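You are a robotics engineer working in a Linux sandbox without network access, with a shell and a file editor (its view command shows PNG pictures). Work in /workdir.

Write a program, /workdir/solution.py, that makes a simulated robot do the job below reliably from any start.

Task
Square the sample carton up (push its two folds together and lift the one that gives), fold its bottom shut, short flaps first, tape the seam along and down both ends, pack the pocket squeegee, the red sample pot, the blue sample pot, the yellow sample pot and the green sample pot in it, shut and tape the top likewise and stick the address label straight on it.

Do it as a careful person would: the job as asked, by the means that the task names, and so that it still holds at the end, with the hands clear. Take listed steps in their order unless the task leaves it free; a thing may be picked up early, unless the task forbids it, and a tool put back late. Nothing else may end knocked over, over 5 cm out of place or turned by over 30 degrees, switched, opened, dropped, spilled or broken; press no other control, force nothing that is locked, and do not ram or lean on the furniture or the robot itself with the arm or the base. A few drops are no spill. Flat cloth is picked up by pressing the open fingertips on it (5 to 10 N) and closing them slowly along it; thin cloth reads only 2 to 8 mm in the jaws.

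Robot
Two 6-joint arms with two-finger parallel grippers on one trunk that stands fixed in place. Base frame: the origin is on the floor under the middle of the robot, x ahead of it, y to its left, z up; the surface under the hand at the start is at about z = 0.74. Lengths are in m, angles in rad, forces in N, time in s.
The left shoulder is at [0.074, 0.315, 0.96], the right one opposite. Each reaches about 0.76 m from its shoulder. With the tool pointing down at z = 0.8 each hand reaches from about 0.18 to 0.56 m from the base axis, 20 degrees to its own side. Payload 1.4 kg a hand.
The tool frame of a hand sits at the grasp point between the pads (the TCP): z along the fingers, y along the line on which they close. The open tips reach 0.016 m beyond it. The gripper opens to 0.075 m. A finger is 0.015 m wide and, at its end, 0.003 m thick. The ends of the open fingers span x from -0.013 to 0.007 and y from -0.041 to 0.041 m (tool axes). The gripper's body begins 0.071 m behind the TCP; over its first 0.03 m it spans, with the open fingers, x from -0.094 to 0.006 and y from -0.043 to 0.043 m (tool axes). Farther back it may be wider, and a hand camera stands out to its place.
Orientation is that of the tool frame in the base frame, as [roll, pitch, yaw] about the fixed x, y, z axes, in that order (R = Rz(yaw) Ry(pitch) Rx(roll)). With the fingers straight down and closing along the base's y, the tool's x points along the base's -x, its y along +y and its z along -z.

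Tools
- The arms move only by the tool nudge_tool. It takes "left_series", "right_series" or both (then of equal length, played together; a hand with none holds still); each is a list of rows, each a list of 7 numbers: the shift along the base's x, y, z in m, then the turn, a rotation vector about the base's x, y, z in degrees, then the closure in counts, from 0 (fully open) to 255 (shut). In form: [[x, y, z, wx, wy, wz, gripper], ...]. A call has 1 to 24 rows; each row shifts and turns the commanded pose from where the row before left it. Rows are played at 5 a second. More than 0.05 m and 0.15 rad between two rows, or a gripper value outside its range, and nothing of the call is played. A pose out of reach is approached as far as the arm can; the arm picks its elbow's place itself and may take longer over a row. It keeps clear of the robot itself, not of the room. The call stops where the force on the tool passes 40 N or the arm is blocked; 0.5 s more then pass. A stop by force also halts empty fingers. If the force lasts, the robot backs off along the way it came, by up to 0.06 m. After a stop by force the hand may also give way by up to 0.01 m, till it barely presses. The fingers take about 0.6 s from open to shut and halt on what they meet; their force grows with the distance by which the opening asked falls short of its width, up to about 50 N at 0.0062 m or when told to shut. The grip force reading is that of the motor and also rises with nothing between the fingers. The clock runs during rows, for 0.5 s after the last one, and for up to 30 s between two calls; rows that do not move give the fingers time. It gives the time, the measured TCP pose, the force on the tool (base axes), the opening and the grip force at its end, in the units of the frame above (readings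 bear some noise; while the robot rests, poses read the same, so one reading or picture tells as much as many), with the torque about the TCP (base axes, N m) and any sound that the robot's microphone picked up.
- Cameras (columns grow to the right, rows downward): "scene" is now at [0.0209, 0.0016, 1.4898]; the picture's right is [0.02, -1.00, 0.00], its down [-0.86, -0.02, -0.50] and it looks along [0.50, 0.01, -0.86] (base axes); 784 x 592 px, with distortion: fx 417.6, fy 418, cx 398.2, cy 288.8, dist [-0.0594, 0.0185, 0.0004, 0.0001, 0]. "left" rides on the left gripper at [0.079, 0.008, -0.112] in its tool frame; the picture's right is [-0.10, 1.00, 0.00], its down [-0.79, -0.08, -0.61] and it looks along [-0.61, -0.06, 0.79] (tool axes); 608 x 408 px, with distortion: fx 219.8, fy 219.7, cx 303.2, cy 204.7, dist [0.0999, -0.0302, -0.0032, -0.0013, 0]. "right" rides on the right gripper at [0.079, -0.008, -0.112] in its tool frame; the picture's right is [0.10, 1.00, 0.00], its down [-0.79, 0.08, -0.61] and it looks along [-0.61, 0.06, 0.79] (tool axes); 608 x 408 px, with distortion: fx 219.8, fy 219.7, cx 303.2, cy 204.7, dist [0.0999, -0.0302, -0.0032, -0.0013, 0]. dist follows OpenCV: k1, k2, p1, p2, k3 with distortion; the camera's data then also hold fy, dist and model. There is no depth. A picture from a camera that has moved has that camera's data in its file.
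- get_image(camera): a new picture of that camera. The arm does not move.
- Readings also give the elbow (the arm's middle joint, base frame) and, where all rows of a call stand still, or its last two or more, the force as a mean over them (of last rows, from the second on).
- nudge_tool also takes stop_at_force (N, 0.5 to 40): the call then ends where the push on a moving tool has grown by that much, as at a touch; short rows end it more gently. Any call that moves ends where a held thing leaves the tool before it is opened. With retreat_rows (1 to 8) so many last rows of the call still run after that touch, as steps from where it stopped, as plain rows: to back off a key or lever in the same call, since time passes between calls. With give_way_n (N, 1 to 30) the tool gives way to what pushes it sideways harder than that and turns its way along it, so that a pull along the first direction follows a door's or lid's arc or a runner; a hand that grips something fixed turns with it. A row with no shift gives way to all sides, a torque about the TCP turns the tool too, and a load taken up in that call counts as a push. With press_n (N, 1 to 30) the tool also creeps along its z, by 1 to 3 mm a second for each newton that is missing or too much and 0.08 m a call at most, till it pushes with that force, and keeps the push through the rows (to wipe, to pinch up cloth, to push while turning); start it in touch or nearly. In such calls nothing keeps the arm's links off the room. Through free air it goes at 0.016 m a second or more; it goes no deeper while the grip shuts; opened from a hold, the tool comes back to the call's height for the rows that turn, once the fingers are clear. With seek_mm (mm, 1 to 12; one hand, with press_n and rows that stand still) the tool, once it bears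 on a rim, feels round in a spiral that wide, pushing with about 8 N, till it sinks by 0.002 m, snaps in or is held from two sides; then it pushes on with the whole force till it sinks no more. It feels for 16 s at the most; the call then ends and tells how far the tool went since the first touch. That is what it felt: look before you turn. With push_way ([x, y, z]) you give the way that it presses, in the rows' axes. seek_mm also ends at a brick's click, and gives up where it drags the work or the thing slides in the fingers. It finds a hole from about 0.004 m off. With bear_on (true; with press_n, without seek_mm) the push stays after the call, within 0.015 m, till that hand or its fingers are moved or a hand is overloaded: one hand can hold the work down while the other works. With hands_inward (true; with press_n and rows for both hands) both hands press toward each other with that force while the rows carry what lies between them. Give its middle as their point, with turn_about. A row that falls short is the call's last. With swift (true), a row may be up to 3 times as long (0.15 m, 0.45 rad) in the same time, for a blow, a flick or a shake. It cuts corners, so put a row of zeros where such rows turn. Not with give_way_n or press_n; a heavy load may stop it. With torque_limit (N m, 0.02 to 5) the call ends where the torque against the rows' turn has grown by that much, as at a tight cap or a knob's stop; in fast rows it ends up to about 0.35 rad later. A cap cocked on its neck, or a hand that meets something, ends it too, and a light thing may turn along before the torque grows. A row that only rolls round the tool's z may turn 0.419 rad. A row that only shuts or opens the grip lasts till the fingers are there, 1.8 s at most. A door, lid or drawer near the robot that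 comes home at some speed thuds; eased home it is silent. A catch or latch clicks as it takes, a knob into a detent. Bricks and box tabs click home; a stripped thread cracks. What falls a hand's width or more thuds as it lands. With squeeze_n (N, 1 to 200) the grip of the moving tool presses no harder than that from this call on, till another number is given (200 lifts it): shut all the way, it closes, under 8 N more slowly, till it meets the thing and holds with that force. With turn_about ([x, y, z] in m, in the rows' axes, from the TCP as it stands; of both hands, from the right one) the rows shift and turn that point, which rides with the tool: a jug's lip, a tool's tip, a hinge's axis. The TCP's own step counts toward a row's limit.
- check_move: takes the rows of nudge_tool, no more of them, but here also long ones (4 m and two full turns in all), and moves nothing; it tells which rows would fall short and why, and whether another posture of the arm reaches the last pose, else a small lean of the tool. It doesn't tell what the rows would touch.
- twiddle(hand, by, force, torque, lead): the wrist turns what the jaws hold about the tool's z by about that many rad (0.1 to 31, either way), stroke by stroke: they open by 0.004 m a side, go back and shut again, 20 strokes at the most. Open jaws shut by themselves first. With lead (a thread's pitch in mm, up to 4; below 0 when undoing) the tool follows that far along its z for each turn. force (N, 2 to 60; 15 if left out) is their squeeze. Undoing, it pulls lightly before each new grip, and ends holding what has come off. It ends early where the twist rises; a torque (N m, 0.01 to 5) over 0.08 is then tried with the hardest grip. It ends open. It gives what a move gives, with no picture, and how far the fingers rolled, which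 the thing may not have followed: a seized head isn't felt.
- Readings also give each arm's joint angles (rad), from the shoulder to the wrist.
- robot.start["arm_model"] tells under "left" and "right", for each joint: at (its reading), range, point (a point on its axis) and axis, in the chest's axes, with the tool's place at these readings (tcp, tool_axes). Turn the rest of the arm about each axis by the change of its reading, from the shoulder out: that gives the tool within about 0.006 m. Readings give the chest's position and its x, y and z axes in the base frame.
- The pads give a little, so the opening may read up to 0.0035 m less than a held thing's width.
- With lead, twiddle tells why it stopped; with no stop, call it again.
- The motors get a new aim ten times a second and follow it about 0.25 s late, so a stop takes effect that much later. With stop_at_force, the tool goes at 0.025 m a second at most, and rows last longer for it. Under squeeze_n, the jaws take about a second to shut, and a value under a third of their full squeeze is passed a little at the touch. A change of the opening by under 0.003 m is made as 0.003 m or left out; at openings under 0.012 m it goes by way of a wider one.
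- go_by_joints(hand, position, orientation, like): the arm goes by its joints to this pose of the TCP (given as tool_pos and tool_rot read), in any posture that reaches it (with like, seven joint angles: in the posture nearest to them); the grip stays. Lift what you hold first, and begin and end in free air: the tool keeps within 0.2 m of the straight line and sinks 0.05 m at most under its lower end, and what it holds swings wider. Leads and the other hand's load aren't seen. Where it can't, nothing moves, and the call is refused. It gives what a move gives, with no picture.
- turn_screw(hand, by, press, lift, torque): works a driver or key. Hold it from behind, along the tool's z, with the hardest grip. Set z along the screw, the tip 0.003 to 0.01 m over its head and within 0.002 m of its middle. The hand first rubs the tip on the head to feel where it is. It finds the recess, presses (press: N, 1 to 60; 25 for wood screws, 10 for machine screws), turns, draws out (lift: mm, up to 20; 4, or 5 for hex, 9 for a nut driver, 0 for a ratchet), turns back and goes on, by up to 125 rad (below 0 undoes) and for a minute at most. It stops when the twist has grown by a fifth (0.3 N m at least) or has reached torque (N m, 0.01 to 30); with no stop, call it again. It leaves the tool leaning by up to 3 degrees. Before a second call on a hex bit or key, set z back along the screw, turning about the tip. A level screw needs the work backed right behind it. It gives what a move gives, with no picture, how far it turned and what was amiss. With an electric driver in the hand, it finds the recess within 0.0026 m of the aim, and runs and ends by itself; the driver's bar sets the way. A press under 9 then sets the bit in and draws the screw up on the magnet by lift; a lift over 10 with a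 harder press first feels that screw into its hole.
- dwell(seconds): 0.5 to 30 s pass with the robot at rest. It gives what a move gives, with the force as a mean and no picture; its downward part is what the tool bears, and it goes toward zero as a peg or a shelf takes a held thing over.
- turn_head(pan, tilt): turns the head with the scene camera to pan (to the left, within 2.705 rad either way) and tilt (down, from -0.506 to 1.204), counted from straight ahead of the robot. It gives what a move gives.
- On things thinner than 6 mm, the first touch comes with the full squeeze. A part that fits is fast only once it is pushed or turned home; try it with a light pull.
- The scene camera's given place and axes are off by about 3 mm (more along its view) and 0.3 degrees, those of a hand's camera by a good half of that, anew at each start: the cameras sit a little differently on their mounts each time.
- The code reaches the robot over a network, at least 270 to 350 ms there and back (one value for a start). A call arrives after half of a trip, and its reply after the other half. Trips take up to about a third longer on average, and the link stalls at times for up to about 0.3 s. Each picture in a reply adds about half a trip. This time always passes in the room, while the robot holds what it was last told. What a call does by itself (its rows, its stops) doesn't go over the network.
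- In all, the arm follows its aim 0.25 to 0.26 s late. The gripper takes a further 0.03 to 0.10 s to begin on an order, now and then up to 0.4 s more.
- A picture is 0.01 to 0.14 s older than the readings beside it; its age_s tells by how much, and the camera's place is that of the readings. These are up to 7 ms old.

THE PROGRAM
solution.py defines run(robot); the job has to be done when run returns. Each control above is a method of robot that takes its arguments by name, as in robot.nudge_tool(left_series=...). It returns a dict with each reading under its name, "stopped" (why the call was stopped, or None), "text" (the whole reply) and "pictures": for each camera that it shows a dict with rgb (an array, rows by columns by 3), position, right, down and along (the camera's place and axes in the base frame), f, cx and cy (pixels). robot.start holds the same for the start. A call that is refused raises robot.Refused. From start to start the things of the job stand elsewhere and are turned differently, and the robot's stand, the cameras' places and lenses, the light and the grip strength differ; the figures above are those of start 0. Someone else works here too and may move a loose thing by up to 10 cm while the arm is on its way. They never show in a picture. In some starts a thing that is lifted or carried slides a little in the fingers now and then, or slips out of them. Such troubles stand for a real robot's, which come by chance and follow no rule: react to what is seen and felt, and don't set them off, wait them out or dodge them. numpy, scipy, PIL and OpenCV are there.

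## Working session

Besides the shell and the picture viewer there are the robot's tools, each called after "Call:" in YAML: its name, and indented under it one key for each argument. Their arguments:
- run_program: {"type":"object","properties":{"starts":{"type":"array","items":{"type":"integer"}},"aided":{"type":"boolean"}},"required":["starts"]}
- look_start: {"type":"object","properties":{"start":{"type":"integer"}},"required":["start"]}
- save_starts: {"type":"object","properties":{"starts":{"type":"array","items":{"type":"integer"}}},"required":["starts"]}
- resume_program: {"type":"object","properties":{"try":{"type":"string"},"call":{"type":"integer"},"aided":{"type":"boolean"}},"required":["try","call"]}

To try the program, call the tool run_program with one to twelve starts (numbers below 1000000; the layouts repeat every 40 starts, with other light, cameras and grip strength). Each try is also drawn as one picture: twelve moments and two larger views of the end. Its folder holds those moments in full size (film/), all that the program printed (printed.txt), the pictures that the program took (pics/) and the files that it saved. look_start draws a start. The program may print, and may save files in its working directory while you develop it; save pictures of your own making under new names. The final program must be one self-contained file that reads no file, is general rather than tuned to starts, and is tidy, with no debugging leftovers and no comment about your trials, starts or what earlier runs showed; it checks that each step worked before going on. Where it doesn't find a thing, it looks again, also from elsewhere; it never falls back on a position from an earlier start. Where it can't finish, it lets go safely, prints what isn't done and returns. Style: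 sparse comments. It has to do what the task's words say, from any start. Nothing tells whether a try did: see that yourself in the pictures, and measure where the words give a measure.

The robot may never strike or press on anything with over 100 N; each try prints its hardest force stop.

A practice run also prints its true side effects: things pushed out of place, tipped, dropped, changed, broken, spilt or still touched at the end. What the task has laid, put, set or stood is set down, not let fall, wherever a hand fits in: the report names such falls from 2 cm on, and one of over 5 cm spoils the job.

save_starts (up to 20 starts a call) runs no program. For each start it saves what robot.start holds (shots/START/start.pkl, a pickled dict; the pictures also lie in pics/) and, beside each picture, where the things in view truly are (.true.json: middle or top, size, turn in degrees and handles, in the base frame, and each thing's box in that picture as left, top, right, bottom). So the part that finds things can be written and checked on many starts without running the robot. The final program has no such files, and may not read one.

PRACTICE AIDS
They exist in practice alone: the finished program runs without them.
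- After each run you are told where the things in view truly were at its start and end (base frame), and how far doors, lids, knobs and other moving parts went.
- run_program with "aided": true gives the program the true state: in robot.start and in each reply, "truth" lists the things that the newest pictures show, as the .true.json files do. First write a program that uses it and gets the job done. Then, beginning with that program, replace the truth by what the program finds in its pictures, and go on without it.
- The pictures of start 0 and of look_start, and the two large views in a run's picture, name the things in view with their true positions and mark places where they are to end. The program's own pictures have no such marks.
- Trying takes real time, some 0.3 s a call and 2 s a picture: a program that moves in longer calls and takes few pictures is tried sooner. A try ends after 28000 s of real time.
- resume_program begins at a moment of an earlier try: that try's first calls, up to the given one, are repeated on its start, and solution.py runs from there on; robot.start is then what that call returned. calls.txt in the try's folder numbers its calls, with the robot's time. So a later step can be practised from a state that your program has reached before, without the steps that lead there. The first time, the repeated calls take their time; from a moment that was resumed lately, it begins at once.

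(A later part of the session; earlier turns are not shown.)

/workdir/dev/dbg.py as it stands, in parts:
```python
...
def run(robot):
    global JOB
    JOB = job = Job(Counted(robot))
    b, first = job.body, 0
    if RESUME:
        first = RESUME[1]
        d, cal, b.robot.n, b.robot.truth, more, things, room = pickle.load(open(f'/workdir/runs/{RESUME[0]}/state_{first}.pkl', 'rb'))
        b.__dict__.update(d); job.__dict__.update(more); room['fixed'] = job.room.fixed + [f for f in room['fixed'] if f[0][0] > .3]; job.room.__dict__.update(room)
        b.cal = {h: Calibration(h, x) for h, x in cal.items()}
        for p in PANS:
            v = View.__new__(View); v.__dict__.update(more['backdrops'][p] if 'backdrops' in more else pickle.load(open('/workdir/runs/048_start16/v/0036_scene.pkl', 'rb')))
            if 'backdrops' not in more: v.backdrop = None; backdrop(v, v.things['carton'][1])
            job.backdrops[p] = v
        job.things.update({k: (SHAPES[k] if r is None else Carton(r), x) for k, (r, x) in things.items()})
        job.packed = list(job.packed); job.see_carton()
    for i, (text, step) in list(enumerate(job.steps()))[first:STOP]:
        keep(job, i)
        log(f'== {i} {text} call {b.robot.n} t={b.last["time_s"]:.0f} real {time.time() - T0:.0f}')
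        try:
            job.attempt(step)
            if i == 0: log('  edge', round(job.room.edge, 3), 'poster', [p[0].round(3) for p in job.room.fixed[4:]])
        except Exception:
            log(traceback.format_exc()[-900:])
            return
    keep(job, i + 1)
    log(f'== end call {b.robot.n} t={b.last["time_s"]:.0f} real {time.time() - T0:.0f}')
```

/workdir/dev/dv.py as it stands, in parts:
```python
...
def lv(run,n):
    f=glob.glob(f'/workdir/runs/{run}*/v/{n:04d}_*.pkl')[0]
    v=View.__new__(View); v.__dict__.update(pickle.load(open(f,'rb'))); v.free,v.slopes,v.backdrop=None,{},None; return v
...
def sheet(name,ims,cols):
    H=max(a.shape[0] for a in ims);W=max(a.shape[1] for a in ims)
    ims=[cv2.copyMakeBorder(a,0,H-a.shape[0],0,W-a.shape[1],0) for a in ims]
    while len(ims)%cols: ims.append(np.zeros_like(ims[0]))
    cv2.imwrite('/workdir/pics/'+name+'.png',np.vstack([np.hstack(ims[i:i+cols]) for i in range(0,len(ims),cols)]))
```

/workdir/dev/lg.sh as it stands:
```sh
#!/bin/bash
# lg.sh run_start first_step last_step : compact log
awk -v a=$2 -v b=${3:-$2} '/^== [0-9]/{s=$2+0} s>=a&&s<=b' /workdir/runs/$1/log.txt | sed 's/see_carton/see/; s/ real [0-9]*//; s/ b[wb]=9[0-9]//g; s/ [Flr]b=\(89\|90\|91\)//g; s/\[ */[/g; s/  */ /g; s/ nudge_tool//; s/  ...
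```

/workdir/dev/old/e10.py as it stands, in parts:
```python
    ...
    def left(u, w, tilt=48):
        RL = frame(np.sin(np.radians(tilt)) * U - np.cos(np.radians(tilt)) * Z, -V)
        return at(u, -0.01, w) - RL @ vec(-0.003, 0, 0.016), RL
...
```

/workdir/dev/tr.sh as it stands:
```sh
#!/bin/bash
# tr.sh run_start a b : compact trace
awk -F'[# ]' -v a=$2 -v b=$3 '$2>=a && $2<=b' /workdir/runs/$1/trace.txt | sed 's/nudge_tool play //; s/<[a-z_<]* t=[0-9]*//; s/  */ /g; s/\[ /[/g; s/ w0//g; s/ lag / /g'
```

Call:
run_program:
  starts: [91,95,99,100,101,103,104,105,106,133]
  aided: true

```text
start 91: the program ran to its end; ended at 1253 s after 560 calls; force stops 0; side effects: none; picture: runs/095_start91/film.png
truly, at the start (base frame, m): sample carton middle [0.424, -0.067, 0.742], turned -86.0 degrees; pocket squeegee middle [0.343, 0.228, 0.755], turned -27.0 degrees; sample carton inside top [0.379, -0.07, 0.818], turned -86.0 degrees; red sample pot middle [0.346, 0.318, 0.765], turned -42.0 degrees; blue sample pot middle [0.42, 0.274, 0.765], turned -33.0 degrees; yellow sample pot middle [0.389, 0.391, 0.765], turned -24.0 degrees; green sample pot middle [0.463, 0.348, 0.765], turned -15.0 degrees; address label middle [0.524, -0.379, 0.815], turned -88.0 degrees; goods tray middle [0.383, 0.296, 0.746], turned -30.0 degrees; sample carton right bottom flap middle [0.351, -0.252, 0.744], turned to -0.0 degrees (shut 90.0, open 0.0); sample carton back bottom flap middle [0.345, -0.222, 0.751], turned to 0.0 degrees (shut 90.0, open 0.0); red tape gun middle [0.466, -0.545, 0.769], turned 7.0 degrees; sample carton right wall middle [0.436, -0.246, 0.744], turned to 2.0 degrees (shut 90.0, open 0.0); sample carton back wall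 middle [0.434, -0.216, 0.751], turned to 178.0 degrees (shut 90.0, open 0.0); label feeder middle [0.55, -0.378, 0.777], turned -88.0 degrees; sample carton left wall middle [0.422, -0.037, 0.748], turned to 2.0 degrees (shut 90.0, open 0.0)
truly, at the end (base frame, m): sample carton middle [0.456, -0.008, 0.792], turned -76.0 degrees; pocket squeegee middle [0.495, 0.146, 0.751], turned -22.0 degrees; red sample pot middle [0.346, 0.318, 0.765], turned -42.0 degrees; blue sample pot middle [0.42, 0.274, 0.765], turned -33.0 degrees; yellow sample pot middle [0.389, 0.391, 0.765], turned -24.0 degrees; green sample pot middle [0.463, 0.348, 0.765], turned -15.0 degrees; address label middle [0.524, -0.379, 0.815], turned -88.0 degrees; red tape gun middle [0.477, -0.553, 0.769], turned 23.0 degrees; goods tray middle [0.383, 0.296, 0.746], turned -30.0 degrees; label feeder middle [0.55, -0.378, 0.777], turned -88.0 degrees; sample carton right top flap middle [0.411, -0.143, 0.875], turned to -19.9 degrees (shut 90.0, open 0.0); sample carton left top flap middle [0.352, 0.092, 0.874], turned to -24.2 degrees (shut 90.0, open 0.0)
truly, parts that move: sample carton right bottom flap turns from 90 (shut) to 0 (open) degrees: -0 at the start, -0.1 to 150.9 on the way, 90 at the end; sample carton back bottom flap turns from 90 (shut) to 0 (open) degrees: 0 at the start, 0 to 90.4 on the way, 90.3 at the end; sample carton right wall turns from 90 (shut) to 0 (open) degrees: 2 at the start, 2 to 93.2 on the way, 89.6 at the end; sample carton back wall turns from 90 (shut) to 0 (open) degrees: 178 at the start, 45 to 178 on the way, 90.4 at the end; sample carton left wall turns from 90 (shut) to 0 (open) degrees: 2 at the start, 2 to 135 on the way, 89.6 at the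 end; sample carton left bottom flap turns from 90 (shut) to 0 (open) degrees: 0 at the start, 0 to 149.5 on the way, 90 at the end; sample carton front bottom flap turns from 90 (shut) to 0 (open) degrees: 0 at the start, -0.3 to 90.5 on the way, 90.2 at the end; sample carton left top flap turns from 90 (shut) to 0 (open) degrees: 0 at the start, -51 to 2.8 on the way, -24.2 at the end

start 95: the program ran to its end; ended at 2009 s after 909 calls; force stops 0; side effects: none; picture: runs/095_start95/film.png
truly, at the start (base frame, m): sample carton middle [0.43, -0.096, 0.742], turned -76.0 degrees; pocket squeegee middle [0.379, 0.1, 0.755], turned 17.0 degrees; sample carton inside top [0.387, -0.107, 0.818], turned -76.0 degrees; red sample pot middle [0.319, 0.166, 0.765], turned 2.0 degrees; blue sample pot middle [0.402, 0.187, 0.765], turned 11.0 degrees; yellow sample pot middle [0.298, 0.249, 0.765], turned 20.0 degrees; green sample pot middle [0.382, 0.27, 0.765], turned 29.0 degrees; address label middle [0.498, -0.422, 0.815], turned -93.0 degrees; sample carton left bottom flap middle [0.341, -0.087, 0.748], turned to 0.0 degrees (shut 90.0, open 0.0); sample carton front bottom flap middle [0.344, -0.117, 0.742], turned to 0.0 degrees (shut 90.0, open 0.0); sample carton left wall middle [0.423, -0.067, 0.748], turned to 2.0 degrees (shut 90.0, open 0.0); sample carton back bottom flap middle [0.38, -0.263, 0.751], turned to 0.0 degrees (shut 90.0, open 0.0); sample carton back wall middle [0.466, -0.242, 0.751], turned to 178.0 degrees (shut 90.0, open 0.0); sample carton left top flap middle [0.506, -0.046, 0.748], turned to 0.0 degrees (shut 90.0, open 0.0); sample carton front top flap middle [0.517, -0.075, 0.742], turned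 to 0.0 degrees (shut 90.0, open 0.0); sample carton back top flap middle [0.552, -0.22, 0.751], turned to 0.0 degrees (shut 90.0, open 0.0)
truly, at the end (base frame, m): sample carton inside top [0.411, -0.086, 0.748], turned -92.0 degrees; green sample pot middle [0.384, -0.157, 0.768], turned -60.0 degrees; address label middle [0.383, -0.089, 0.845], turned -3.0 degrees; red tape gun middle [0.405, -0.627, 0.769], turned 19.0 degrees; label feeder middle [0.524, -0.424, 0.777], turned -93.0 degrees; sample carton right wall middle [0.407, -0.195, 0.792], turned to 88.0 degrees (shut 90.0, open 0.0); sample carton right top flap middle [0.407, -0.157, 0.839], turned to 89.9 degrees (shut 90.0, open 0.0); goods tray middle [0.36, 0.178, 0.746], turned 14.0 degrees
truly, parts that move: sample carton left bottom flap turns from 90 (shut) to 0 (open) degrees: 0 at the start, 0 to 149.5 on the way, 89.7 at the end; sample carton front bottom flap turns from 90 (shut) to 0 (open) degrees: 0 at the start, -0.6 to 90.4 on the way, 90 at the end; sample carton left wall turns from 90 (shut) to 0 (open) degrees: 2 at the start, 2 to 135 on the way, 88 at the end; sample carton back bottom flap turns from 90 (shut) to 0 (open) degrees: 0 at the start, 0 to 90.4 on the way, 90.1 at the end; sample carton back wall turns from 90 (shut) to 0 (open) degrees: 178 at the start, 45 to 178 on the way, 92 at the end; sample carton left top flap turns from 90 (shut) to 0 (open) degrees: 0 at the start, -47.3 to 150.5 on the way, 91.3 at the end; sample carton front top flap turns from 90 (shut) to 0 (open) degrees: 0 at the start, -14 to 90.4 on the way, 90.2 at the end; sample carton back top flap turns from 90 (shut) to 0 (open) degrees: 0 at the start, -23.4 to 90.4 on the way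, 90.2 at the end

start 99: the program ran to its end; ended at 885 s after 335 calls; force stops 0; side effects: none; picture: runs/095_start99/film.png
truly, at the start (base frame, m): sample carton middle [0.347, -0.058, 0.742], turned -110.0 degrees; pocket squeegee middle [0.364, 0.306, 0.755], turned 166.0 degrees; sample carton inside top [0.305, -0.043, 0.818], turned -110.0 degrees; red sample pot middle [0.382, 0.219, 0.765], turned 151.0 degrees; blue sample pot middle [0.3, 0.243, 0.765], turned 160.0 degrees; yellow sample pot middle [0.358, 0.137, 0.765], turned 169.0 degrees; green sample pot middle [0.276, 0.161, 0.765], turned 178.0 degrees; address label middle [0.484, -0.4, 0.815], turned -90.0 degrees; sample carton left bottom flap middle [0.277, -0.001, 0.748], turned to 0.0 degrees (shut 90.0, open 0.0); sample carton front bottom flap middle [0.263, -0.028, 0.742], turned to 0.0 degrees (shut 90.0, open 0.0); sample carton left wall middle [0.357, -0.03, 0.748], turned to 2.0 degrees (shut 90.0, open 0.0); goods tray middle [0.341, 0.231, 0.746], turned 163.0 degrees; sample carton back bottom flap middle [0.212, -0.169, 0.751], turned to 0.0 degrees (shut 90.0, open 0.0); sample carton back wall middle [0.296, -0.199, 0.751], turned to 178.0 degrees (shut 90.0, open 0.0); sample carton left top flap middle [0.437, -0.058, 0.748], turned to 0.0 degrees (shut 90.0, open 0.0); sample carton front top flap middle [0.43, -0.088, 0.742], turned to 0.0 degrees (shut 90.0, open 0.0)
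truly, at the end (base frame, m): pocket squeegee middle [0.364, 0.278, 0.755], turned 169.0 degrees; sample carton inside top [0.242, -0.094, 0.818], turned -92.0 degrees; red sample pot middle [0.387, 0.191, 0.765], turned 154.0 degrees; blue sample pot middle [0.304, 0.212, 0.765], turned 163.0 degrees; yellow sample pot middle [0.371, 0.1, 0.765], turned 168.0 degrees; green sample pot middle [0.291, 0.117, 0.765], turned 174.0 degrees; address label middle [0.484, -0.4, 0.815], turned -90.0 degrees; red tape gun middle [0.366, -0.548, 0.769], turned 13.0 degrees; label feeder middle [0.51, -0.4, 0.777], turned -90.0 degrees; sample carton right wall middle [0.283, -0.198, 0.819], turned to 92.8 degrees (shut 90.0, open 0.0); sample carton right bottom flap middle [0.198, -0.195, 0.818], turned to 0.1 degrees (shut 90.0, open 0.0); sample carton right top flap middle [0.368, -0.201, 0.818], turned to 0.8 degrees (shut 90.0, open 0.0); goods tray middle [0.345, 0.201, 0.746], turned 166.0 degrees; sample carton back wall middle [0.286, -0.088, 0.895], turned to 87.2 degrees (shut 90.0, open 0.0); sample carton back bottom flap middle [0.198, -0.085, 0.896], turned to -1.2 degrees (shut 90.0, open 0.0)
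truly, parts that move: sample carton left bottom flap turns from 90 (shut) to 0 (open) degrees: 0 at the start, 0 to 1.1 on the way, 1 at the end; sample carton front bottom flap turns from 90 (shut) to 0 (open) degrees: 0 at the start, 0 to 2 on the way, 1 at the end; sample carton left wall turns from 90 (shut) to 0 (open) degrees: 2 at the start, 2 to 135 on the way, 92.8 at the end; sample carton back bottom flap turns from 90 (shut) to 0 (open) degrees: 0 at the start, -5 to 0.1 on the way, -1.2 at the end; sample carton back wall turns from 90 (shut) to 0 (open) degrees: 178 at the start, 45 to 178 on the way, 87.2 at the end; sample carton left top flap turns from 90 (shut) to 0 (open) degrees: 0 at the start, 0 to 2.6 on the way, 1.4 at the end; sample carton front top flap turns from 90 (shut) to 0 (open) degrees: 0 at the start, 0 to 0.1 on the way, 0.1 at the end; sample carton back top flap turns from 90 (shut) to 0 (open) degrees: 0 at the start, 0 to 0 on the way, 0 at the end

start 100: the program ran to its end; ended at 2245 s after 1062 calls; force stops 0; side effects: none; picture: runs/095_start100/film.png
truly, at the start (base frame, m): sample carton middle [0.514, 0.087, 0.742], turned -116.0 degrees; pocket squeegee middle [0.469, 0.414, 0.755], turned -120.0 degrees; sample carton inside top [0.474, 0.106, 0.818], turned -116.0 degrees; red sample pot middle [0.559, 0.408, 0.765], turned -135.0 degrees; blue sample pot middle [0.513, 0.336, 0.765], turned -126.0 degrees; yellow sample pot middle [0.631, 0.362, 0.765], turned -117.0 degrees; green sample pot middle [0.584, 0.29, 0.765], turned -108.0 degrees; address label middle [0.634, -0.3, 0.815], turned -90.0 degrees; sample carton back bottom flap middle [0.368, -0.009, 0.751], turned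 to 0.0 degrees (shut 90.0, open 0.0); sample carton right bottom flap middle [0.358, -0.037, 0.744], turned to -0.0 degrees (shut 90.0, open 0.0); sample carton back wall middle [0.448, -0.048, 0.751], turned to 178.0 degrees (shut 90.0, open 0.0); sample carton front bottom flap middle [0.434, 0.126, 0.742], turned to 0.0 degrees (shut 90.0, open 0.0); sample carton left bottom flap middle [0.451, 0.151, 0.748], turned to 0.0 degrees (shut 90.0, open 0.0); sample carton back top flap middle [0.528, -0.087, 0.751], turned to 0.0 degrees (shut 90.0, open 0.0); sample carton left wall middle [0.527, 0.114, 0.748], turned to 2.0 degrees (shut 90.0, open 0.0); sample carton front top flap middle [0.594, 0.047, 0.742], turned to 0.0 degrees (shut 90.0, open 0.0)
truly, at the end (base frame, m): green sample pot middle [0.385, -0.129, 0.768], turned 163.0 degrees; address label middle [0.388, -0.058, 0.845], turned -3.0 degrees; red tape gun middle [0.495, -0.434, 0.769], turned 10.0 degrees; goods tray middle [0.536, 0.372, 0.746], turned -123.0 degrees; sample carton right wall middle [0.405, -0.165, 0.792], turned to 87.5 degrees (shut 90.0, open 0.0); sample carton right top flap middle [0.406, -0.127, 0.839], turned to 89.9 degrees (shut 90.0, open 0.0)
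truly, parts that move: sample carton back bottom flap turns from 90 (shut) to 0 (open) degrees: 0 at the start, -1.4 to 90.4 on the way, 90 at the end; sample carton right bottom flap turns from 90 (shut) to 0 (open) degrees: -0 at the start, -0.1 to 150.6 on the way, 89.7 at the end; sample carton back wall turns from 90 (shut) to 0 (open) degrees: 178 at the start, 45 to 178 on the way, 92.5 at the end; sample carton front bottom flap turns from 90 (shut) to 0 (open) degrees: 0 at the start, -1.4 to 90.4 on the way, 90 at the end; sample carton left bottom flap turns from 90 (shut) to 0 (open) degrees: 0 at the start, 0 to 150.5 on the way, 89.7 at the end; sample carton back top flap turns from 90 (shut) to 0 (open) degrees: 0 at the start, -21 to 90.4 on the way, 90.2 at the end; sample carton left wall turns from 90 (shut) to 0 (open) degrees: 2 at the start, 2 to 135 on the way, 87.5 at the end; sample carton front top flap turns from 90 (shut) to 0 (open) degrees: 0 at the start, -14.9 to 90.4 on the way, 90.2 at the end

start 101: the program ran to its end; ended at 2033 s after 920 calls; force stops 0; side effects: none; picture: runs/095_start101/film.png
truly, at the start (base frame, m): sample carton middle [0.425, -0.114, 0.742], turned -61.0 degrees; pocket squeegee middle [0.528, 0.271, 0.755], turned 154.0 degrees; sample carton inside top [0.386, -0.136, 0.818], turned -61.0 degrees; red sample pot middle [0.527, 0.181, 0.765], turned 139.0 degrees; blue sample pot middle [0.452, 0.223, 0.765], turned 148.0 degrees; yellow sample pot middle [0.486, 0.107, 0.765], turned 157.0 degrees; green sample pot middle [0.41, 0.148, 0.765], turned 166.0 degrees; address label middle [0.531, -0.486, 0.815], turned -81.0 degrees; sample carton left bottom flap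 middle [0.336, -0.13, 0.748], turned to 0.0 degrees (shut 90.0, open 0.0); sample carton front bottom flap middle [0.347, -0.158, 0.742], turned to 0.0 degrees (shut 90.0, open 0.0); sample carton left wall middle [0.41, -0.088, 0.748], turned to 2.0 degrees (shut 90.0, open 0.0); sample carton back bottom flap middle [0.421, -0.289, 0.751], turned to 0.0 degrees (shut 90.0, open 0.0); sample carton left top flap middle [0.484, -0.046, 0.748], turned to 0.0 degrees (shut 90.0, open 0.0); sample carton back wall middle [0.498, -0.245, 0.751], turned to 178.0 degrees (shut 90.0, open 0.0); sample carton front top flap middle [0.502, -0.071, 0.742], turned to 0.0 degrees (shut 90.0, open 0.0); sample carton back top flap middle [0.576, -0.201, 0.751], turned to 0.0 degrees (shut 90.0, open 0.0)
truly, at the end (base frame, m): sample carton middle [0.487, -0.091, 0.792], turned -91.0 degrees; green sample pot middle [0.384, -0.161, 0.768], turned 96.0 degrees; address label middle [0.382, -0.089, 0.845], turned -1.0 degrees; red tape gun middle [0.456, -0.644, 0.769], turned -9.0 degrees; label feeder middle [0.556, -0.482, 0.777], turned -80.0 degrees; sample carton right wall middle [0.408, -0.197, 0.792], turned to 89.3 degrees (shut 90.0, open 0.0); sample carton right top flap middle [0.409, -0.159, 0.839], turned to 89.9 degrees (shut 90.0, open 0.0)
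truly, parts that move: sample carton left bottom flap turns from 90 (shut) to 0 (open) degrees: 0 at the start, 0 to 150.9 on the way, 89.7 at the end; sample carton front bottom flap turns from 90 (shut) to 0 (open) degrees: 0 at the start, -0.5 to 90.4 on the way, 90 at the end; sample carton left wall turns from 90 (shut) to 0 (open) degrees: 2 at the start, 2 to 135 on the way, 89.3 at the end; sample carton back bottom flap turns from 90 (shut) to 0 (open) degrees: 0 at the start, 0 to 90.4 on the way, 90.2 at the end; sample carton left top flap turns from 90 (shut) to 0 (open) degrees: 0 at the start, -49.1 to 151.1 on the way, 91.8 at the end; sample carton back wall turns from 90 (shut) to 0 (open) degrees: 178 at the start, 45 to 178 on the way, 90.7 at the end; sample carton front top flap turns from 90 (shut) to 0 (open) degrees: 0 at the start, -14.3 to 90.4 on the way, 90.2 at the end; sample carton back top flap turns from 90 (shut) to 0 (open) degrees: 0 at the start, -23 to 90.4 on the way, 90.3 at the end

start 103: the program ran to its end; ended at 1474 s after 658 calls; force stops 0; side effects: none; picture: runs/095_start103/film.png
truly, at the start (base frame, m): sample carton middle [0.355, -0.106, 0.742], turned -79.0 degrees; pocket squeegee middle [0.588, 0.218, 0.755], turned 53.0 degrees; sample carton inside top [0.311, -0.115, 0.818], turned -79.0 degrees; red sample pot middle [0.5, 0.236, 0.765], turned 38.0 degrees; blue sample pot middle [0.555, 0.302, 0.765], turned 47.0 degrees; yellow sample pot middle [0.435, 0.29, 0.765], turned 56.0 degrees; green sample pot middle [0.489, 0.356, 0.765], turned 65.0 degrees; address label middle [0.534, -0.45, 0.815], turned -90.0 degrees; sample carton left bottom flap middle [0.265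, -0.093, 0.748], turned to 0.0 degrees (shut 90.0, open 0.0); sample carton left wall middle [0.349, -0.077, 0.748], turned to 2.0 degrees (shut 90.0, open 0.0); sample carton front bottom flap middle [0.267, -0.124, 0.742], turned to 0.0 degrees (shut 90.0, open 0.0); sample carton left top flap middle [0.432, -0.06, 0.748], turned to 0.0 degrees (shut 90.0, open 0.0); sample carton front top flap middle [0.442, -0.089, 0.742], turned to 0.0 degrees (shut 90.0, open 0.0); sample carton back bottom flap middle [0.296, -0.271, 0.751], turned to 0.0 degrees (shut 90.0, open 0.0); sample carton back wall middle [0.384, -0.254, 0.751], turned to 178.0 degrees (shut 90.0, open 0.0); sample carton back top flap middle [0.471, -0.236, 0.751], turned to 0.0 degrees (shut 90.0, open 0.0)
truly, at the end (base frame, m): sample carton middle [0.455, 0.007, 0.792], turned -76.0 degrees; pocket squeegee middle [0.367, 0.046, 0.758], turned -72.0 degrees; red sample pot middle [0.422, -0.01, 0.767], turned -27.0 degrees; yellow sample pot middle [0.434, 0.29, 0.765], turned 56.0 degrees; green sample pot middle [0.489, 0.356, 0.765], turned 65.0 degrees; address label middle [0.534, -0.45, 0.815], turned -90.0 degrees; red tape gun middle [0.415, -0.629, 0.769], turned 18.0 degrees; label feeder middle [0.56, -0.45, 0.777], turned -90.0 degrees; sample carton left top flap middle [0.351, 0.108, 0.874], turned to -25.7 degrees (shut 90.0, open 0.0); goods tray middle [0.527, 0.269, 0.746], turned 50.0 degrees; sample carton right top flap middle [0.409, -0.129, 0.875], turned to -21.4 degrees (shut 90.0, open 0.0)
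truly, parts that move: sample carton left bottom flap turns from 90 (shut) to 0 (open) degrees: 0 at the start, 0 to 150.4 on the way, 89.9 at the end; sample carton left wall turns from 90 (shut) to 0 (open) degrees: 2 at the start, 2 to 135 on the way, 89.6 at the end; sample carton front bottom flap turns from 90 (shut) to 0 (open) degrees: 0 at the start, -2.7 to 90.4 on the way, 90.2 at the end; sample carton left top flap turns from 90 (shut) to 0 (open) degrees: 0 at the start, -49.8 to 1.3 on the way, -25.7 at the end; sample carton front top flap turns from 90 (shut) to 0 (open) degrees: 0 at the start, -0.3 to 3.1 on the way, 0.6 at the end; sample carton back bottom flap turns from 90 (shut) to 0 (open) degrees: 0 at the start, -2.5 to 90.4 on the way, 90.2 at the end; sample carton back wall turns from 90 (shut) to 0 (open) degrees: 178 at the start, 45 to 178 on the way, 90.4 at the end; sample carton back top flap turns from 90 (shut) to 0 (open) degrees: 0 at the start, -0.7 to 1.6 on the way, 1.1 at the end

start 104: the program ran to its end; ended at 1854 s after 838 calls; force stops 1, the hardest at 40 N; side effects: none; picture: runs/095_start104/film.png
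truly, at the start (base frame, m): sample carton middle [0.419, -0.033, 0.742], turned -105.0 degrees; pocket squeegee middle [0.396, 0.248, 0.755], turned 41.0 degrees; sample carton inside top [0.376, -0.021, 0.818], turned -105.0 degrees; red sample pot middle [0.314, 0.284, 0.765], turned 26.0 degrees; blue sample pot middle [0.382, 0.337, 0.765], turned 35.0 degrees; yellow sample pot middle [0.262, 0.351, 0.765], turned 44.0 degrees; green sample pot middle [0.33, 0.404, 0.765], turned 53.0 degrees; address label middle [0.494, -0.381, 0.815], turned -86.0 degrees; goods tray middle [0.348, 0.31, 0.746], turned 38.0 degrees; red tape gun middle [0.376, -0.551, 0.769], turned 13.0 degrees; sample carton left bottom flap middle [0.345, 0.018, 0.748], turned to 0.0 degrees (shut 90.0, open 0.0); label feeder middle [0.519, -0.379, 0.777], turned -86.0 degrees; sample carton right wall middle [0.372, -0.207, 0.744], turned to 2.0 degrees (shut 90.0, open 0.0); sample carton right bottom flap middle [0.29, -0.185, 0.744], turned to -0.0 degrees (shut 90.0, open 0.0); sample carton front bottom flap middle [0.333, -0.01, 0.742], turned to 0.0 degrees (shut 90.0, open 0.0); sample carton left wall middle [0.427, -0.004, 0.748], turned to 2.0 degrees (shut 90.0, open 0.0)
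truly, at the end (base frame, m): green sample pot middle [0.383, -0.133, 0.768], turned -117.0 degrees; address label middle [0.381, -0.061, 0.845], turned -2.0 degrees; red tape gun middle [0.381, -0.552, 0.769], turned 14.0 degrees; goods tray middle [0.348, 0.311, 0.746], turned 38.0 degrees; label feeder middle [0.519, -0.379, 0.777], turned -85.0 degrees; sample carton right wall middle [0.405, -0.168, 0.792], turned to 87.5 degrees (shut 90.0, open 0.0); sample carton right top flap middle [0.405, -0.13, 0.839], turned to 89.9 degrees (shut 90.0, open 0.0)
truly, parts that move: sample carton left bottom flap turns from 90 (shut) to 0 (open) degrees: 0 at the start, -1.2 to 151.3 on the way, 89.7 at the end; sample carton right wall turns from 90 (shut) to 0 (open) degrees: 2 at the start, 2 to 93.6 on the way, 87.5 at the end; sample carton right bottom flap turns from 90 (shut) to 0 (open) degrees: -0 at the start, -0 to 150.5 on the way, 89.7 at the end; sample carton front bottom flap turns from 90 (shut) to 0 (open) degrees: 0 at the start, 0 to 90.4 on the way, 90 at the end; sample carton left wall turns from 90 (shut) to 0 (open) degrees: 2 at the start, 2 to 135 on the way, 87.5 at the end; sample carton right top flap turns from 90 (shut) to 0 (open) degrees: -0 at the start, -47.5 to 129.9 on the way, 89.9 at the end; sample carton back wall turns from 90 (shut) to 0 (open) degrees: 178 at the start, 45 to 178 on the way, 92.5 at the end; sample carton back bottom flap turns from 90 (shut) to 0 (open) degrees: 0 at the start, -0.2 to 90.4 on the way, 90.2 at the end

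start 105: the program ran to its end; ended at 2003 s after 941 calls; force stops 0; side effects: none; picture: runs/095_start105/film.png
truly, at the start (base frame, m): sample carton middle [0.367, -0.068, 0.742], turned -92.0 degrees; pocket squeegee middle [0.492, 0.303, 0.755], turned 140.0 degrees; sample carton inside top [0.322, -0.066, 0.818], turned -92.0 degrees; red sample pot middle [0.47, 0.215, 0.765], turned 125.0 degrees; blue sample pot middle [0.407, 0.274, 0.765], turned 134.0 degrees; yellow sample pot middle [0.413, 0.153, 0.765], turned 143.0 degrees; green sample pot middle [0.349, 0.211, 0.765], turned 152.0 degrees; address label middle [0.534, -0.45, 0.815], turned -90.0 degrees; sample carton left wall middle [0.368, -0.037, 0.748], turned to 2.0 degrees (shut 90.0, open 0.0); sample carton left bottom flap middle [0.283, -0.034, 0.748], turned to 0.0 degrees (shut 90.0, open 0.0); sample carton front bottom flap middle [0.278, -0.064, 0.742], turned to 0.0 degrees (shut 90.0, open 0.0); sample carton back wall middle [0.362, -0.217, 0.751], turned to 178.0 degrees (shut 90.0, open 0.0); sample carton back bottom flap middle [0.273, -0.214, 0.751], turned to 0.0 degrees (shut 90.0, open 0.0); sample carton left top flap middle [0.453, -0.04, 0.748], turned to 0.0 degrees (shut 90.0, open 0.0); sample carton front top flap middle [0.456, -0.071, 0.742], turned to 0.0 degrees (shut 90.0, open 0.0); sample carton back top flap middle [0.45, -0.22, 0.751], turned to 0.0 degrees (shut 90.0, open 0.0)
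truly, at the end (base frame, m): sample carton middle [0.489, -0.057, 0.792], turned -91.0 degrees; green sample pot middle [0.388, -0.129, 0.768], turned 67.0 degrees; address label middle [0.384, -0.062, 0.845], turned -1.0 degrees; red tape gun middle [0.419, -0.608, 0.769], turned 11.0 degrees; label feeder middle [0.56, -0.45, 0.777], turned -90.0 degrees; goods tray middle [0.439, 0.245, 0.746], turned 137.0 degrees; sample carton right wall middle [0.411, -0.165, 0.792], turned to 87.8 degrees (shut 90.0, open 0.0); sample carton right top flap middle [0.41, -0.127, 0.839], turned to 89.9 degrees (shut 90.0, open 0.0)
truly, parts that move: sample carton left wall turns from 90 (shut) to 0 (open) degrees: 2 at the start, 2 to 135 on the way, 87.8 at the end; sample carton left bottom flap turns from 90 (shut) to 0 (open) degrees: 0 at the start, 0 to 149.4 on the way, 89.7 at the end; sample carton front bottom flap turns from 90 (shut) to 0 (open) degrees: 0 at the start, -0.1 to 90.4 on the way, 90 at the end; sample carton back wall turns from 90 (shut) to 0 (open) degrees: 178 at the start, 45 to 178 on the way, 92.2 at the end; sample carton back bottom flap turns from 90 (shut) to 0 (open) degrees: 0 at the start, 0 to 90.4 on the way, 90.2 at the end; sample carton left top flap turns from 90 (shut) to 0 (open) degrees: 0 at the start, -48.3 to 151.3 on the way, 91.9 at the end; sample carton front top flap turns from 90 (shut) to 0 (open) degrees: 0 at the start, -13.1 to 90.4 on the way, 90.2 at the end; sample carton back top flap turns from 90 (shut) to 0 (open) degrees: 0 at the start, -21.3 to 90.4 on the way, 90.2 at the end

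start 106: the program ran to its end; ended at 2060 s after 931 calls; force stops 1, the hardest at 40 N; side effects: none; picture: runs/095_start106/film.png
truly, at the start (base frame, m): sample carton middle [0.437, -0.193, 0.742], turned -96.0 degrees; pocket squeegee middle [0.562, 0.124, 0.755], turned -15.0 degrees; sample carton inside top [0.393, -0.189, 0.818], turned -96.0 degrees; red sample pot middle [0.545, 0.213, 0.765], turned -30.0 degrees; blue sample pot middle [0.627, 0.187, 0.765], turned -21.0 degrees; yellow sample pot middle [0.57, 0.294, 0.765], turned -12.0 degrees; green sample pot middle [0.652, 0.268, 0.765], turned -3.0 degrees; address label middle [0.634, -0.45, 0.815], turned -90.0 degrees; sample carton back bottom flap middle [0.334, -0.333, 0.751], turned to 0.0 degrees (shut 90.0, open 0.0); sample carton back wall middle [0.422, -0.342, 0.751], turned to 178.0 degrees (shut 90.0, open 0.0); red tape gun middle [0.479, -0.61, 0.769], turned 12.0 degrees; sample carton back top flap middle [0.511, -0.352, 0.751], turned to 0.0 degrees (shut 90.0, open 0.0); sample carton front bottom flap middle [0.349, -0.184, 0.742], turned to 0.0 degrees (shut 90.0, open 0.0); sample carton left bottom flap middle [0.356, -0.155, 0.748], turned to 0.0 degrees (shut 90.0, open 0.0); sample carton left wall middle [0.441, -0.163, 0.748], turned to 2.0 degrees (shut 90.0, open 0.0)
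truly, at the end (base frame, m): green sample pot middle [0.384, -0.137, 0.768], turned -93.0 degrees; address label middle [0.381, -0.06, 0.845], turned -1.0 degrees; red tape gun middle [0.485, -0.611, 0.769], turned 15.0 degrees; sample carton right wall middle [0.405, -0.167, 0.792], turned to 89.3 degrees (shut 90.0, open 0.0); sample carton right top flap middle [0.406, -0.129, 0.839], turned to 89.9 degrees (shut 90.0, open 0.0); label feeder middle [0.66, -0.45, 0.777], turned -90.0 degrees
truly, parts that move: sample carton back bottom flap turns from 90 (shut) to 0 (open) degrees: 0 at the start, 0 to 90.4 on the way, 90.2 at the end; sample carton back wall turns from 90 (shut) to 0 (open) degrees: 178 at the start, 45 to 178 on the way, 90.7 at the end; sample carton back top flap turns from 90 (shut) to 0 (open) degrees: 0 at the start, -21.4 to 90.4 on the way, 90.2 at the end; sample carton front bottom flap turns from 90 (shut) to 0 (open) degrees: 0 at the start, 0 to 90.4 on the way, 90 at the end; sample carton left bottom flap turns from 90 (shut) to 0 (open) degrees: 0 at the start, -0.1 to 149.1 on the way, 89.7 at the end; sample carton left wall turns from 90 (shut) to 0 (open) degrees: 2 at the start, 2 to 135 on the way, 89.3 at the end; sample carton left top flap turns from 90 (shut) to 0 (open) degrees: 0 at the start, -48.1 to 150.2 on the way, 91.2 at the end; sample carton front top flap turns from 90 (shut) to 0 (open) degrees: 0 at the start, -14.5 to 90.4 on the way, 90.2 at the end

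start 133: the program ran to its end; ended at 2066 s after 934 calls; force stops 0; side effects: none; picture: runs/095_start133/film.png
truly, at the start (base frame, m): sample carton middle [0.35, -0.091, 0.742], turned -91.0 degrees; pocket squeegee middle [0.393, 0.201, 0.755], turned -85.0 degrees; sample carton inside top [0.305, -0.09, 0.818], turned -91.0 degrees; red sample pot middle [0.471, 0.246, 0.765], turned -100.0 degrees; blue sample pot middle [0.473, 0.16, 0.765], turned -91.0 degrees; yellow sample pot middle [0.556, 0.249, 0.765], turned -82.0 degrees; green sample pot middle [0.558, 0.163, 0.765], turned -73.0 degrees; address label middle [0.43, -0.466, 0.815], turned -110.0 degrees; sample carton left wall middle [0.351, -0.06, 0.748], turned to 2.0 degrees (shut 90.0, open 0.0); sample carton left bottom flap middle [0.266, -0.059, 0.748], turned to 0.0 degrees (shut 90.0, open 0.0); sample carton front bottom flap middle [0.261, -0.089, 0.742], turned to 0.0 degrees (shut 90.0, open 0.0); sample carton left top flap middle [0.436, -0.062, 0.748], turned to 0.0 degrees (shut 90.0, open 0.0); sample carton front top flap middle [0.439, -0.092, 0.742], turned to 0.0 degrees (shut 90.0, open 0.0); sample carton back wall middle [0.347, -0.24, 0.751], turned to 178.0 degrees (shut 90.0, open 0.0); sample carton back bottom flap middle [0.258, -0.238, 0.751], turned to 0.0 degrees (shut 90.0, open 0.0); sample carton back top flap middle [0.435, -0.242, 0.751], turned to 0.0 degrees (shut 90.0, open 0.0)
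truly, at the end (base frame, m): green sample pot middle [0.383, -0.135, 0.768], turned -162.0 degrees; address label middle [0.385, -0.058, 0.845], turned -2.0 degrees; red tape gun middle [0.38, -0.635, 0.769], turned 0.0 degrees; label feeder middle [0.454, -0.475, 0.777], turned -110.0 degrees; sample carton right wall middle [0.405, -0.169, 0.792], turned to 88.1 degrees (shut 90.0, open 0.0); sample carton right top flap middle [0.405, -0.131, 0.839], turned to 89.9 degrees (shut 90.0, open 0.0); goods tray middle [0.475, 0.201, 0.746], turned -88.0 degrees
truly, parts that move: sample carton left wall turns from 90 (shut) to 0 (open) degrees: 2 at the start, 2 to 135 on the way, 88.1 at the end; sample carton left bottom flap turns from 90 (shut) to 0 (open) degrees: 0 at the start, 0 to 150.1 on the way, 89.7 at the end; sample carton front bottom flap turns from 90 (shut) to 0 (open) degrees: 0 at the start, 0 to 90.4 on the way, 90 at the end; sample carton left top flap turns from 90 (shut) to 0 (open) degrees: 0 at the start, -48.9 to 151.5 on the way, 92 at the end; sample carton front top flap turns from 90 (shut) to 0 (open) degrees: 0 at the start, -14.8 to 90.4 on the way, 90.2 at the end; sample carton back wall turns from 90 (shut) to 0 (open) degrees: 178 at the start, 45 to 178 on the way, 91.9 at the end; sample carton back bottom flap turns from 90 (shut) to 0 (open) degrees: 0 at the start, 0 to 90.4 on the way, 90.2 at the end; sample carton back top flap turns from 90 (shut) to 0 (open) degrees: 0 at the start, -21.1 to 90.3 on the way, 90.2 at the end
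```

```bash
cd /workdir/dev; set -f; W=135 ./lg.sh 095_start91 8 8 | grep -v "see \|arranged" | head -24; echo; W=170 ./lg.sh 095_start103 9 10 | grep -v "see \|arranged\|File\|\^\^" | head -34
```

```text
== 8 pack the squeegee call 462 t=1024
 search squeegee [342 225 -27.6] err [-1 -3 -0.6]
 grip squeegee [-27. 0. 7. 0.] room 6
 #485 hover squeegee [338 226 -27.0] err [-5 -2 -0.0] 0.97
 #491 still_there 0.42
 #491 lower_in failed
 ** #493 TROUBLE the squeegee does not go into the carton put_in<pack<attempt
 ** #529 TROUBLE the squeegee was not found search<pack<attempt
 ** #544 TROUBLE the squeegee was not found search<pack<attempt
 ** #559 TROUBLE the squeegee was not found search<pack<attempt
Traceback (most recent call last):
 File "solution.py", line 2768, in run
 job.attempt(step)
 ~~~~~~~~~~~^^^^^^
 File "solution.py", line 2565, in attempt
 return step()
 File "solution.py", line 2575, in <lambda>
 + [(f'pack the {called(name)}', lambda name=name: self.pack(name)) for name in SLOTS]
 ~~~~~~~~~^^^^^^
 File "solution.py", line 2428, in pack
 self.search('left', name, also=[other for other in POTS if other in self.things and other != name])
 ~~~~~~~~~~~^^^^^^^^^^^^^^^^^^^^^^^^^^^^^^^^^^^^^^^^^^^^^^^^^^^^^^^^^^^^^^^^^^^^^^^^^^^^^^^^^^^^^^^^
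 File "solution.py", line 2649, in _g
 r = f(*a, **k)

== 9 pack the red pot call 475 t=1104
 search red [498 240 0.0] err [-2 4 -0.0]
 grip red [-10. 0. 6. 0.] room 10
 #485 hover red [503 240 0.0] err [3 4 -0.0] 0.99
 put_in True {'s': '[-55 -2 758.0 0.0 4]', 'r': '[12 38 767.0 5.0 0]'}
== 10 pack the blue pot call 505 t=1164
 search blue [553 306 0.0] err [-2 4 -0.0]
 grip blue [50. 0. 6. 0.] room 10
 #514 hover blue [557 307 0.0] err [2 5 -0.0] 0.99
 #520 still_there 0.87
 put_in True {'s': '[-56 -2 758.0 0.0 4]', 'r': '[12 38 767.0 5.0 0]', 'b': '[13 -41 767.0 5.0 -0]'}
```

```bash
cd /workdir/dev; set -f; W=125 ./lg.sh 095_start99 1 2 | grep -v "File\|\^\^" | head -40; set +f; for s in 95 100 101 104 105 106 133; do echo $s; grep -h "\*\*\|stopped in" ../runs/095_start$s/log.txt | cut -c1-140; done
```

```text
== 1 square the carton call 48 t=107
 #69 see [313 -209 -96.8 2.0 0 0 0 0] 0.72 | T [314 -210 746] -96.5 bw=178
 #73 still_there 0.70
 #84 see [315 -219 -93.9 2.0 0 0 0 0] 0.72 | T [317 -220 746] -93.8 bw=178
 arranged [315 -219 -93.9] need -1 stand 7 clamp 19
 #104 see [342 -212 -91.8 13.0 0 0 0 0] 0.51 NOT FOUND | T [318 -210 785] -94.7 bw=166
 #106 see [342 -213 -92.0 12.7 0 0 0 0] 0.50 NOT FOUND | T [318 -210 785] -94.7 bw=166
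 #108 see [345 -212 -91.8 10.6 0 0 0 0] 0.51 NOT FOUND | T [318 -210 785] -94.7 bw=166
 #135 see [322 -147 -89.9 70.0 0 0 0 0] 0.91 | T [325 -149 814] -90.0 bw=109
 #162 see [315 -132 -90.1 87.1 0 0 0 0] 0.88 | T [316 -141 818] 97.1 bw=87 rw=93
 #181 see [308 -135 -89.7 85.1 0 0 0 0] 0.88 | T [309 -146 818] 90.0 bw=87 rw=93
 #202 see [302 -138 -88.8 85.5 0 0 0 0] 0.93 | T [303 -150 818] 90.0 bw=87 rw=93
 #222 see [293 -133 -89.1 80.4 0 0 0 0] 0.87 | T [296 -151 818] 90.0 bw=87 rw=93
 #242 see [286 -119 -89.8 78.6 0 0 0 0] 0.92 | T [288 -139 818] 90.0 bw=87 rw=93
 #262 see [283 -82 -90.6 65.1 0 0 0 0] 0.82 | T [284 -119 818] 90.0 bw=87 rw=93
 ** #274 TROUBLE the hand slipped on the upper wall lead<rock<square_up<attempt
 #279 see [288 -81 -90.7 63.8 0 0 0 0] 0.80 | T [284 -119 818] 82.9 bw=87 rw=93
 #301 see [291 -64 -92.2 72.6 0 0 0 0] 0.90 | T [286 -92 818] 90.0 bw=87 rw=93
 ** #313 TROUBLE the hand slipped on the upper wall lead<rock<square_up<attempt
 #318 see [285 -64 -92.4 72.6 0 0 0 0] 0.93 | T [286 -92 818] 90.0 bw=87 rw=93
 ** #322 TROUBLE a hand came down on something descend<begin<raise_walls<square_up<attempt
 #327 see [285 -64 -92.3 72.5 0 0 0 0] 0.92 | T [286 -92 818] 90.0 bw=87 rw=93
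 ** #331 TROUBLE a hand came down on something descend<begin<raise_walls<square_up<attempt
Traceback (most recent call last):
<run_path>.Trouble: a hand came down on something

95
100
  #529 nudge_tool ['stopped in row 5 (left hand): the held thing left the tool; the commanded pose is now the measured one']
  ** #529 TROUBLE an arm was stopped play<move<rise<pick<pack<attempt
101
104
  #79 nudge_tool ['stopped in row 2 (right hand): the force on the tool passed its limit at 40 N (the readings are from after the stop); the
  ** #79 TROUBLE an arm was stopped play<move<follow<raise_walls<square_up<attempt
  ** #172 TROUBLE a hand came down on something descend<begin<fold_far<fold_long<attempt
105
  #580 nudge_tool ['stopped in row 3 (left hand): the held thing left the tool; the commanded pose is now the measured one']
  ** #580 TROUBLE an arm was stopped play<move<rise<pick<pack<attempt
106
  #122 nudge_tool ['stopped in row 3 (right hand): the force on the tool passed its limit at 40 N (the readings are from after the stop); th
  ** #122 TROUBLE an arm was stopped play<move<follow<raise_walls<square_up<attempt
133
  ** #484 TROUBLE the squeegee does not go into the carton put_in<pack<attempt
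```

```bash
cd /workdir/dev; set -f; W=135 ./lg.sh 095_start103 11 11 | grep -v "File\|\^\^" | head -12; W=135 ./lg.sh 095_start91 8 8 | sed -n 2,16p;  W=135 ./lg.sh 095_start133 8 8 | sed -n 2,16p; set +f; cat ov.py | head -30; ls ../runs/095_start91/v | tail -32 | tr '\n' ' ' | sed 's/_scene.pkl/s/g; s/_left.pkl/l/g'
```

```text
== 11 pack the yellow pot call 536 t=1228
 arranged [382 -7 -76.2] need 14 stand 60 clamp 24
 search yellow [433 293 0.0] err [-1 3 -0.0]
 grip yellow [-10. 0. 42. 0.] room 10
 search yellow [433 293 0.0] err [-1 3 -0.0]
 grip yellow [-10. 0. 42. 0.] room 10
 search yellow [435 294 0.0] err [1 4 -0.0]
 grip yellow [-10. 0. 42. 0.] room 10
 search yellow [433 293 0.0] err [-1 3 -0.0]
 grip yellow [-10. 0. 42. 0.] room 10
 search yellow [434 293 0.0] err [-0 3 -0.0]
 grip yellow [-10. 0. 42. 0.] room 10
 #475 see [381 -28 -77.0 89.1 0 -25 0 -28] 0.75 | T lt=-26 rt=-22
 arranged [381 -28 -77.0] need 16 stand 49 clamp 25
 search squeegee [342 225 -27.6] err [-1 -3 -0.6]
 grip squeegee [-27. 0. 7. 0.] room 6
 #485 hover squeegee [338 226 -27.0] err [-5 -2 -0.0] 0.97
 #491 still_there 0.42
 #491 lower_in failed
 #493 see [386 -53 -80.6 89.1 0 -25 0 -28] 0.72 | T rt=-22 rw=90
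 ** #493 TROUBLE the squeegee does not go into the carton put_in<pack<attempt
 #503 see [387 -54 -80.8 89.1 0 -25 0 -28] 0.73 | T rt=-22 rw=90
 #517 see [381 -28 -76.8 89.1 0 -25 0 -28] 0.75 | T lt=-24 rt=-20
 arranged [381 -28 -76.8] need 16 stand 38 clamp 25
 ** #529 TROUBLE the squeegee was not found search<pack<attempt
 #532 see [381 -28 -76.8 89.1 0 -25 0 -28] 0.75 | T rt=-20
 arranged [381 -28 -76.8] need 16 stand 38 clamp 25
 #465 see [381 -28 -77.5 88.9 0 -24 0 -27] 0.75 | T lt=-26 rt=-23
 arranged [381 -28 -77.5] need 10 stand 18 clamp 27
 search squeegee [393 202 -84.9] err [0 1 0.1]
 grip squeegee [-77. -0. 18. -0.] room 2
 #476 hover squeegee [395 194 -84.9] err [2 -6 0.1] 1.06
 #482 still_there 0.26
 #482 lower_in failed
 #484 see [393 -76 -78.6 88.9 0 -24 0 -27] 0.75 | T rt=-23 rw=88
 ** #484 TROUBLE the squeegee does not go into the carton put_in<pack<attempt
 #493 see [393 -76 -78.7 88.9 0 -24 0 -27] 0.75 | T rt=-23 rw=88
 #506 see [384 -27 -77.2 88.9 0 -24 0 -27] 0.73 | T lt=-26 rt=-20
 arranged [384 -27 -77.2] need 8 stand 20 clamp 29
 search squeegee [329 345 2.6] err [-1 -2 0.6]
 grip squeegee [3. 0. 7. 0.] room 7
 #514 hover squeegee [327 350 2.7] err [-3 3 0.7] 0.96
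from dv import *
# ov.py run n... : crops round the carton with the expected model
from f2 import draw
ims=[]
for n in sys.argv[2:]:
    v=lv(sys.argv[1],int(n)); r,x=v.things['carton']
    im=draw(v,Carton(r),x,2,130,100) if v.name=='scene' else cv2.resize(v.rgb[::-1,::-1,::-1],(520,349),interpolation=cv2.INTER_AREA)
    cv2.putText(im,n,(3,14),0,0.5,(0,255,255),1); ims.append(im)
sheet('b',ims,min(3,len(ims)))
0450s 0453s 0462s 0465s 0475s 0477s 0480l 0491s 0493s 0503s 0506s 0517s 0519s 0521s 0523s 0525l 0527l 0529l 0532s 0534s 0536s 0538s 0540l 0542l 0544l 0547s 0549s 0551s 0553s 0555l 0557l 0559l 
```

```bash
cd /workdir/dev; ./tr.sh 095_start91 486 492 | cut -c1-110;  ./tr.sh 095_start133 477 483 | cut -c1-110; grep -h "#48[6-9]\|#49[01]" ../runs/095_start91/calls.txt | cut -c1-300 | head -3; sed -n '488,490p' ../runs/095_start91/calls.txt | cut -c1-400; ls ../runs/095_start103/v | grep left | tail -20 | head -5; cat > g2.py <<'E'
from dv import *
ims=[lv(r,n).rgb[120:420,100:560,::-1] for r,n in (('095_start91',491),('095_start133',482),('095_start91',521))]
f=sorted(glob.glob('/workdir/runs/095_start103/v/05[4]*left.pkl'))[0]
ims.append(cv2.resize(lv('095_start103',int(f.split('/')[-1][:4])).rgb[:,:,::-1],(447,300)))
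sheet('a',ims,2)
E
./r g2.py
```

```text
#486 pick | l [364 214 762] [-1 0 -1] 0d F [1 0 0] w54 
#487 rise | l [363 214 879] [-1 1 -5] 0d F [-2 0 -2] w54 
#488 carry_over | l [382 -42 1022] [0 -4 -2] 1d F [6 -6 3] w54 
#489 carry_over | l [381 -40 965] [0 -1 -4] 1d F [-2 3 -1] w54 
#490 turn_head look look | l [381 -41 965] [-1 -1 -5] 0d F [-1 1 -1] w54 
#492 park 
#477 pick | l [397 164 760] [3 -1 6] 1d F [-2 2 11] w55 
#478 rise | l [390 170 872] [-4 3 -1] 1d F [-1 0 -4] w55 
#479 carry_over | l [379 -36 1014] [-2 2 3] 0d F [-6 8 -6] w55 
#480 carry_over | l [380 -38 960] [-2 2 4] 0d F [-6 6 -3] w55 
#481 turn_head look look | l [380 -38 959] [-2 1 3] 0d F [0 -1 0] w55 
#483 park 
488 1085.0 s nudge_tool
489 1086.7 s nudge_tool
490 1088.4 s turn_head
0577_left.pkl
0580_left.pkl
0583_left.pkl
0588_left.pkl
0591_left.pkl
```

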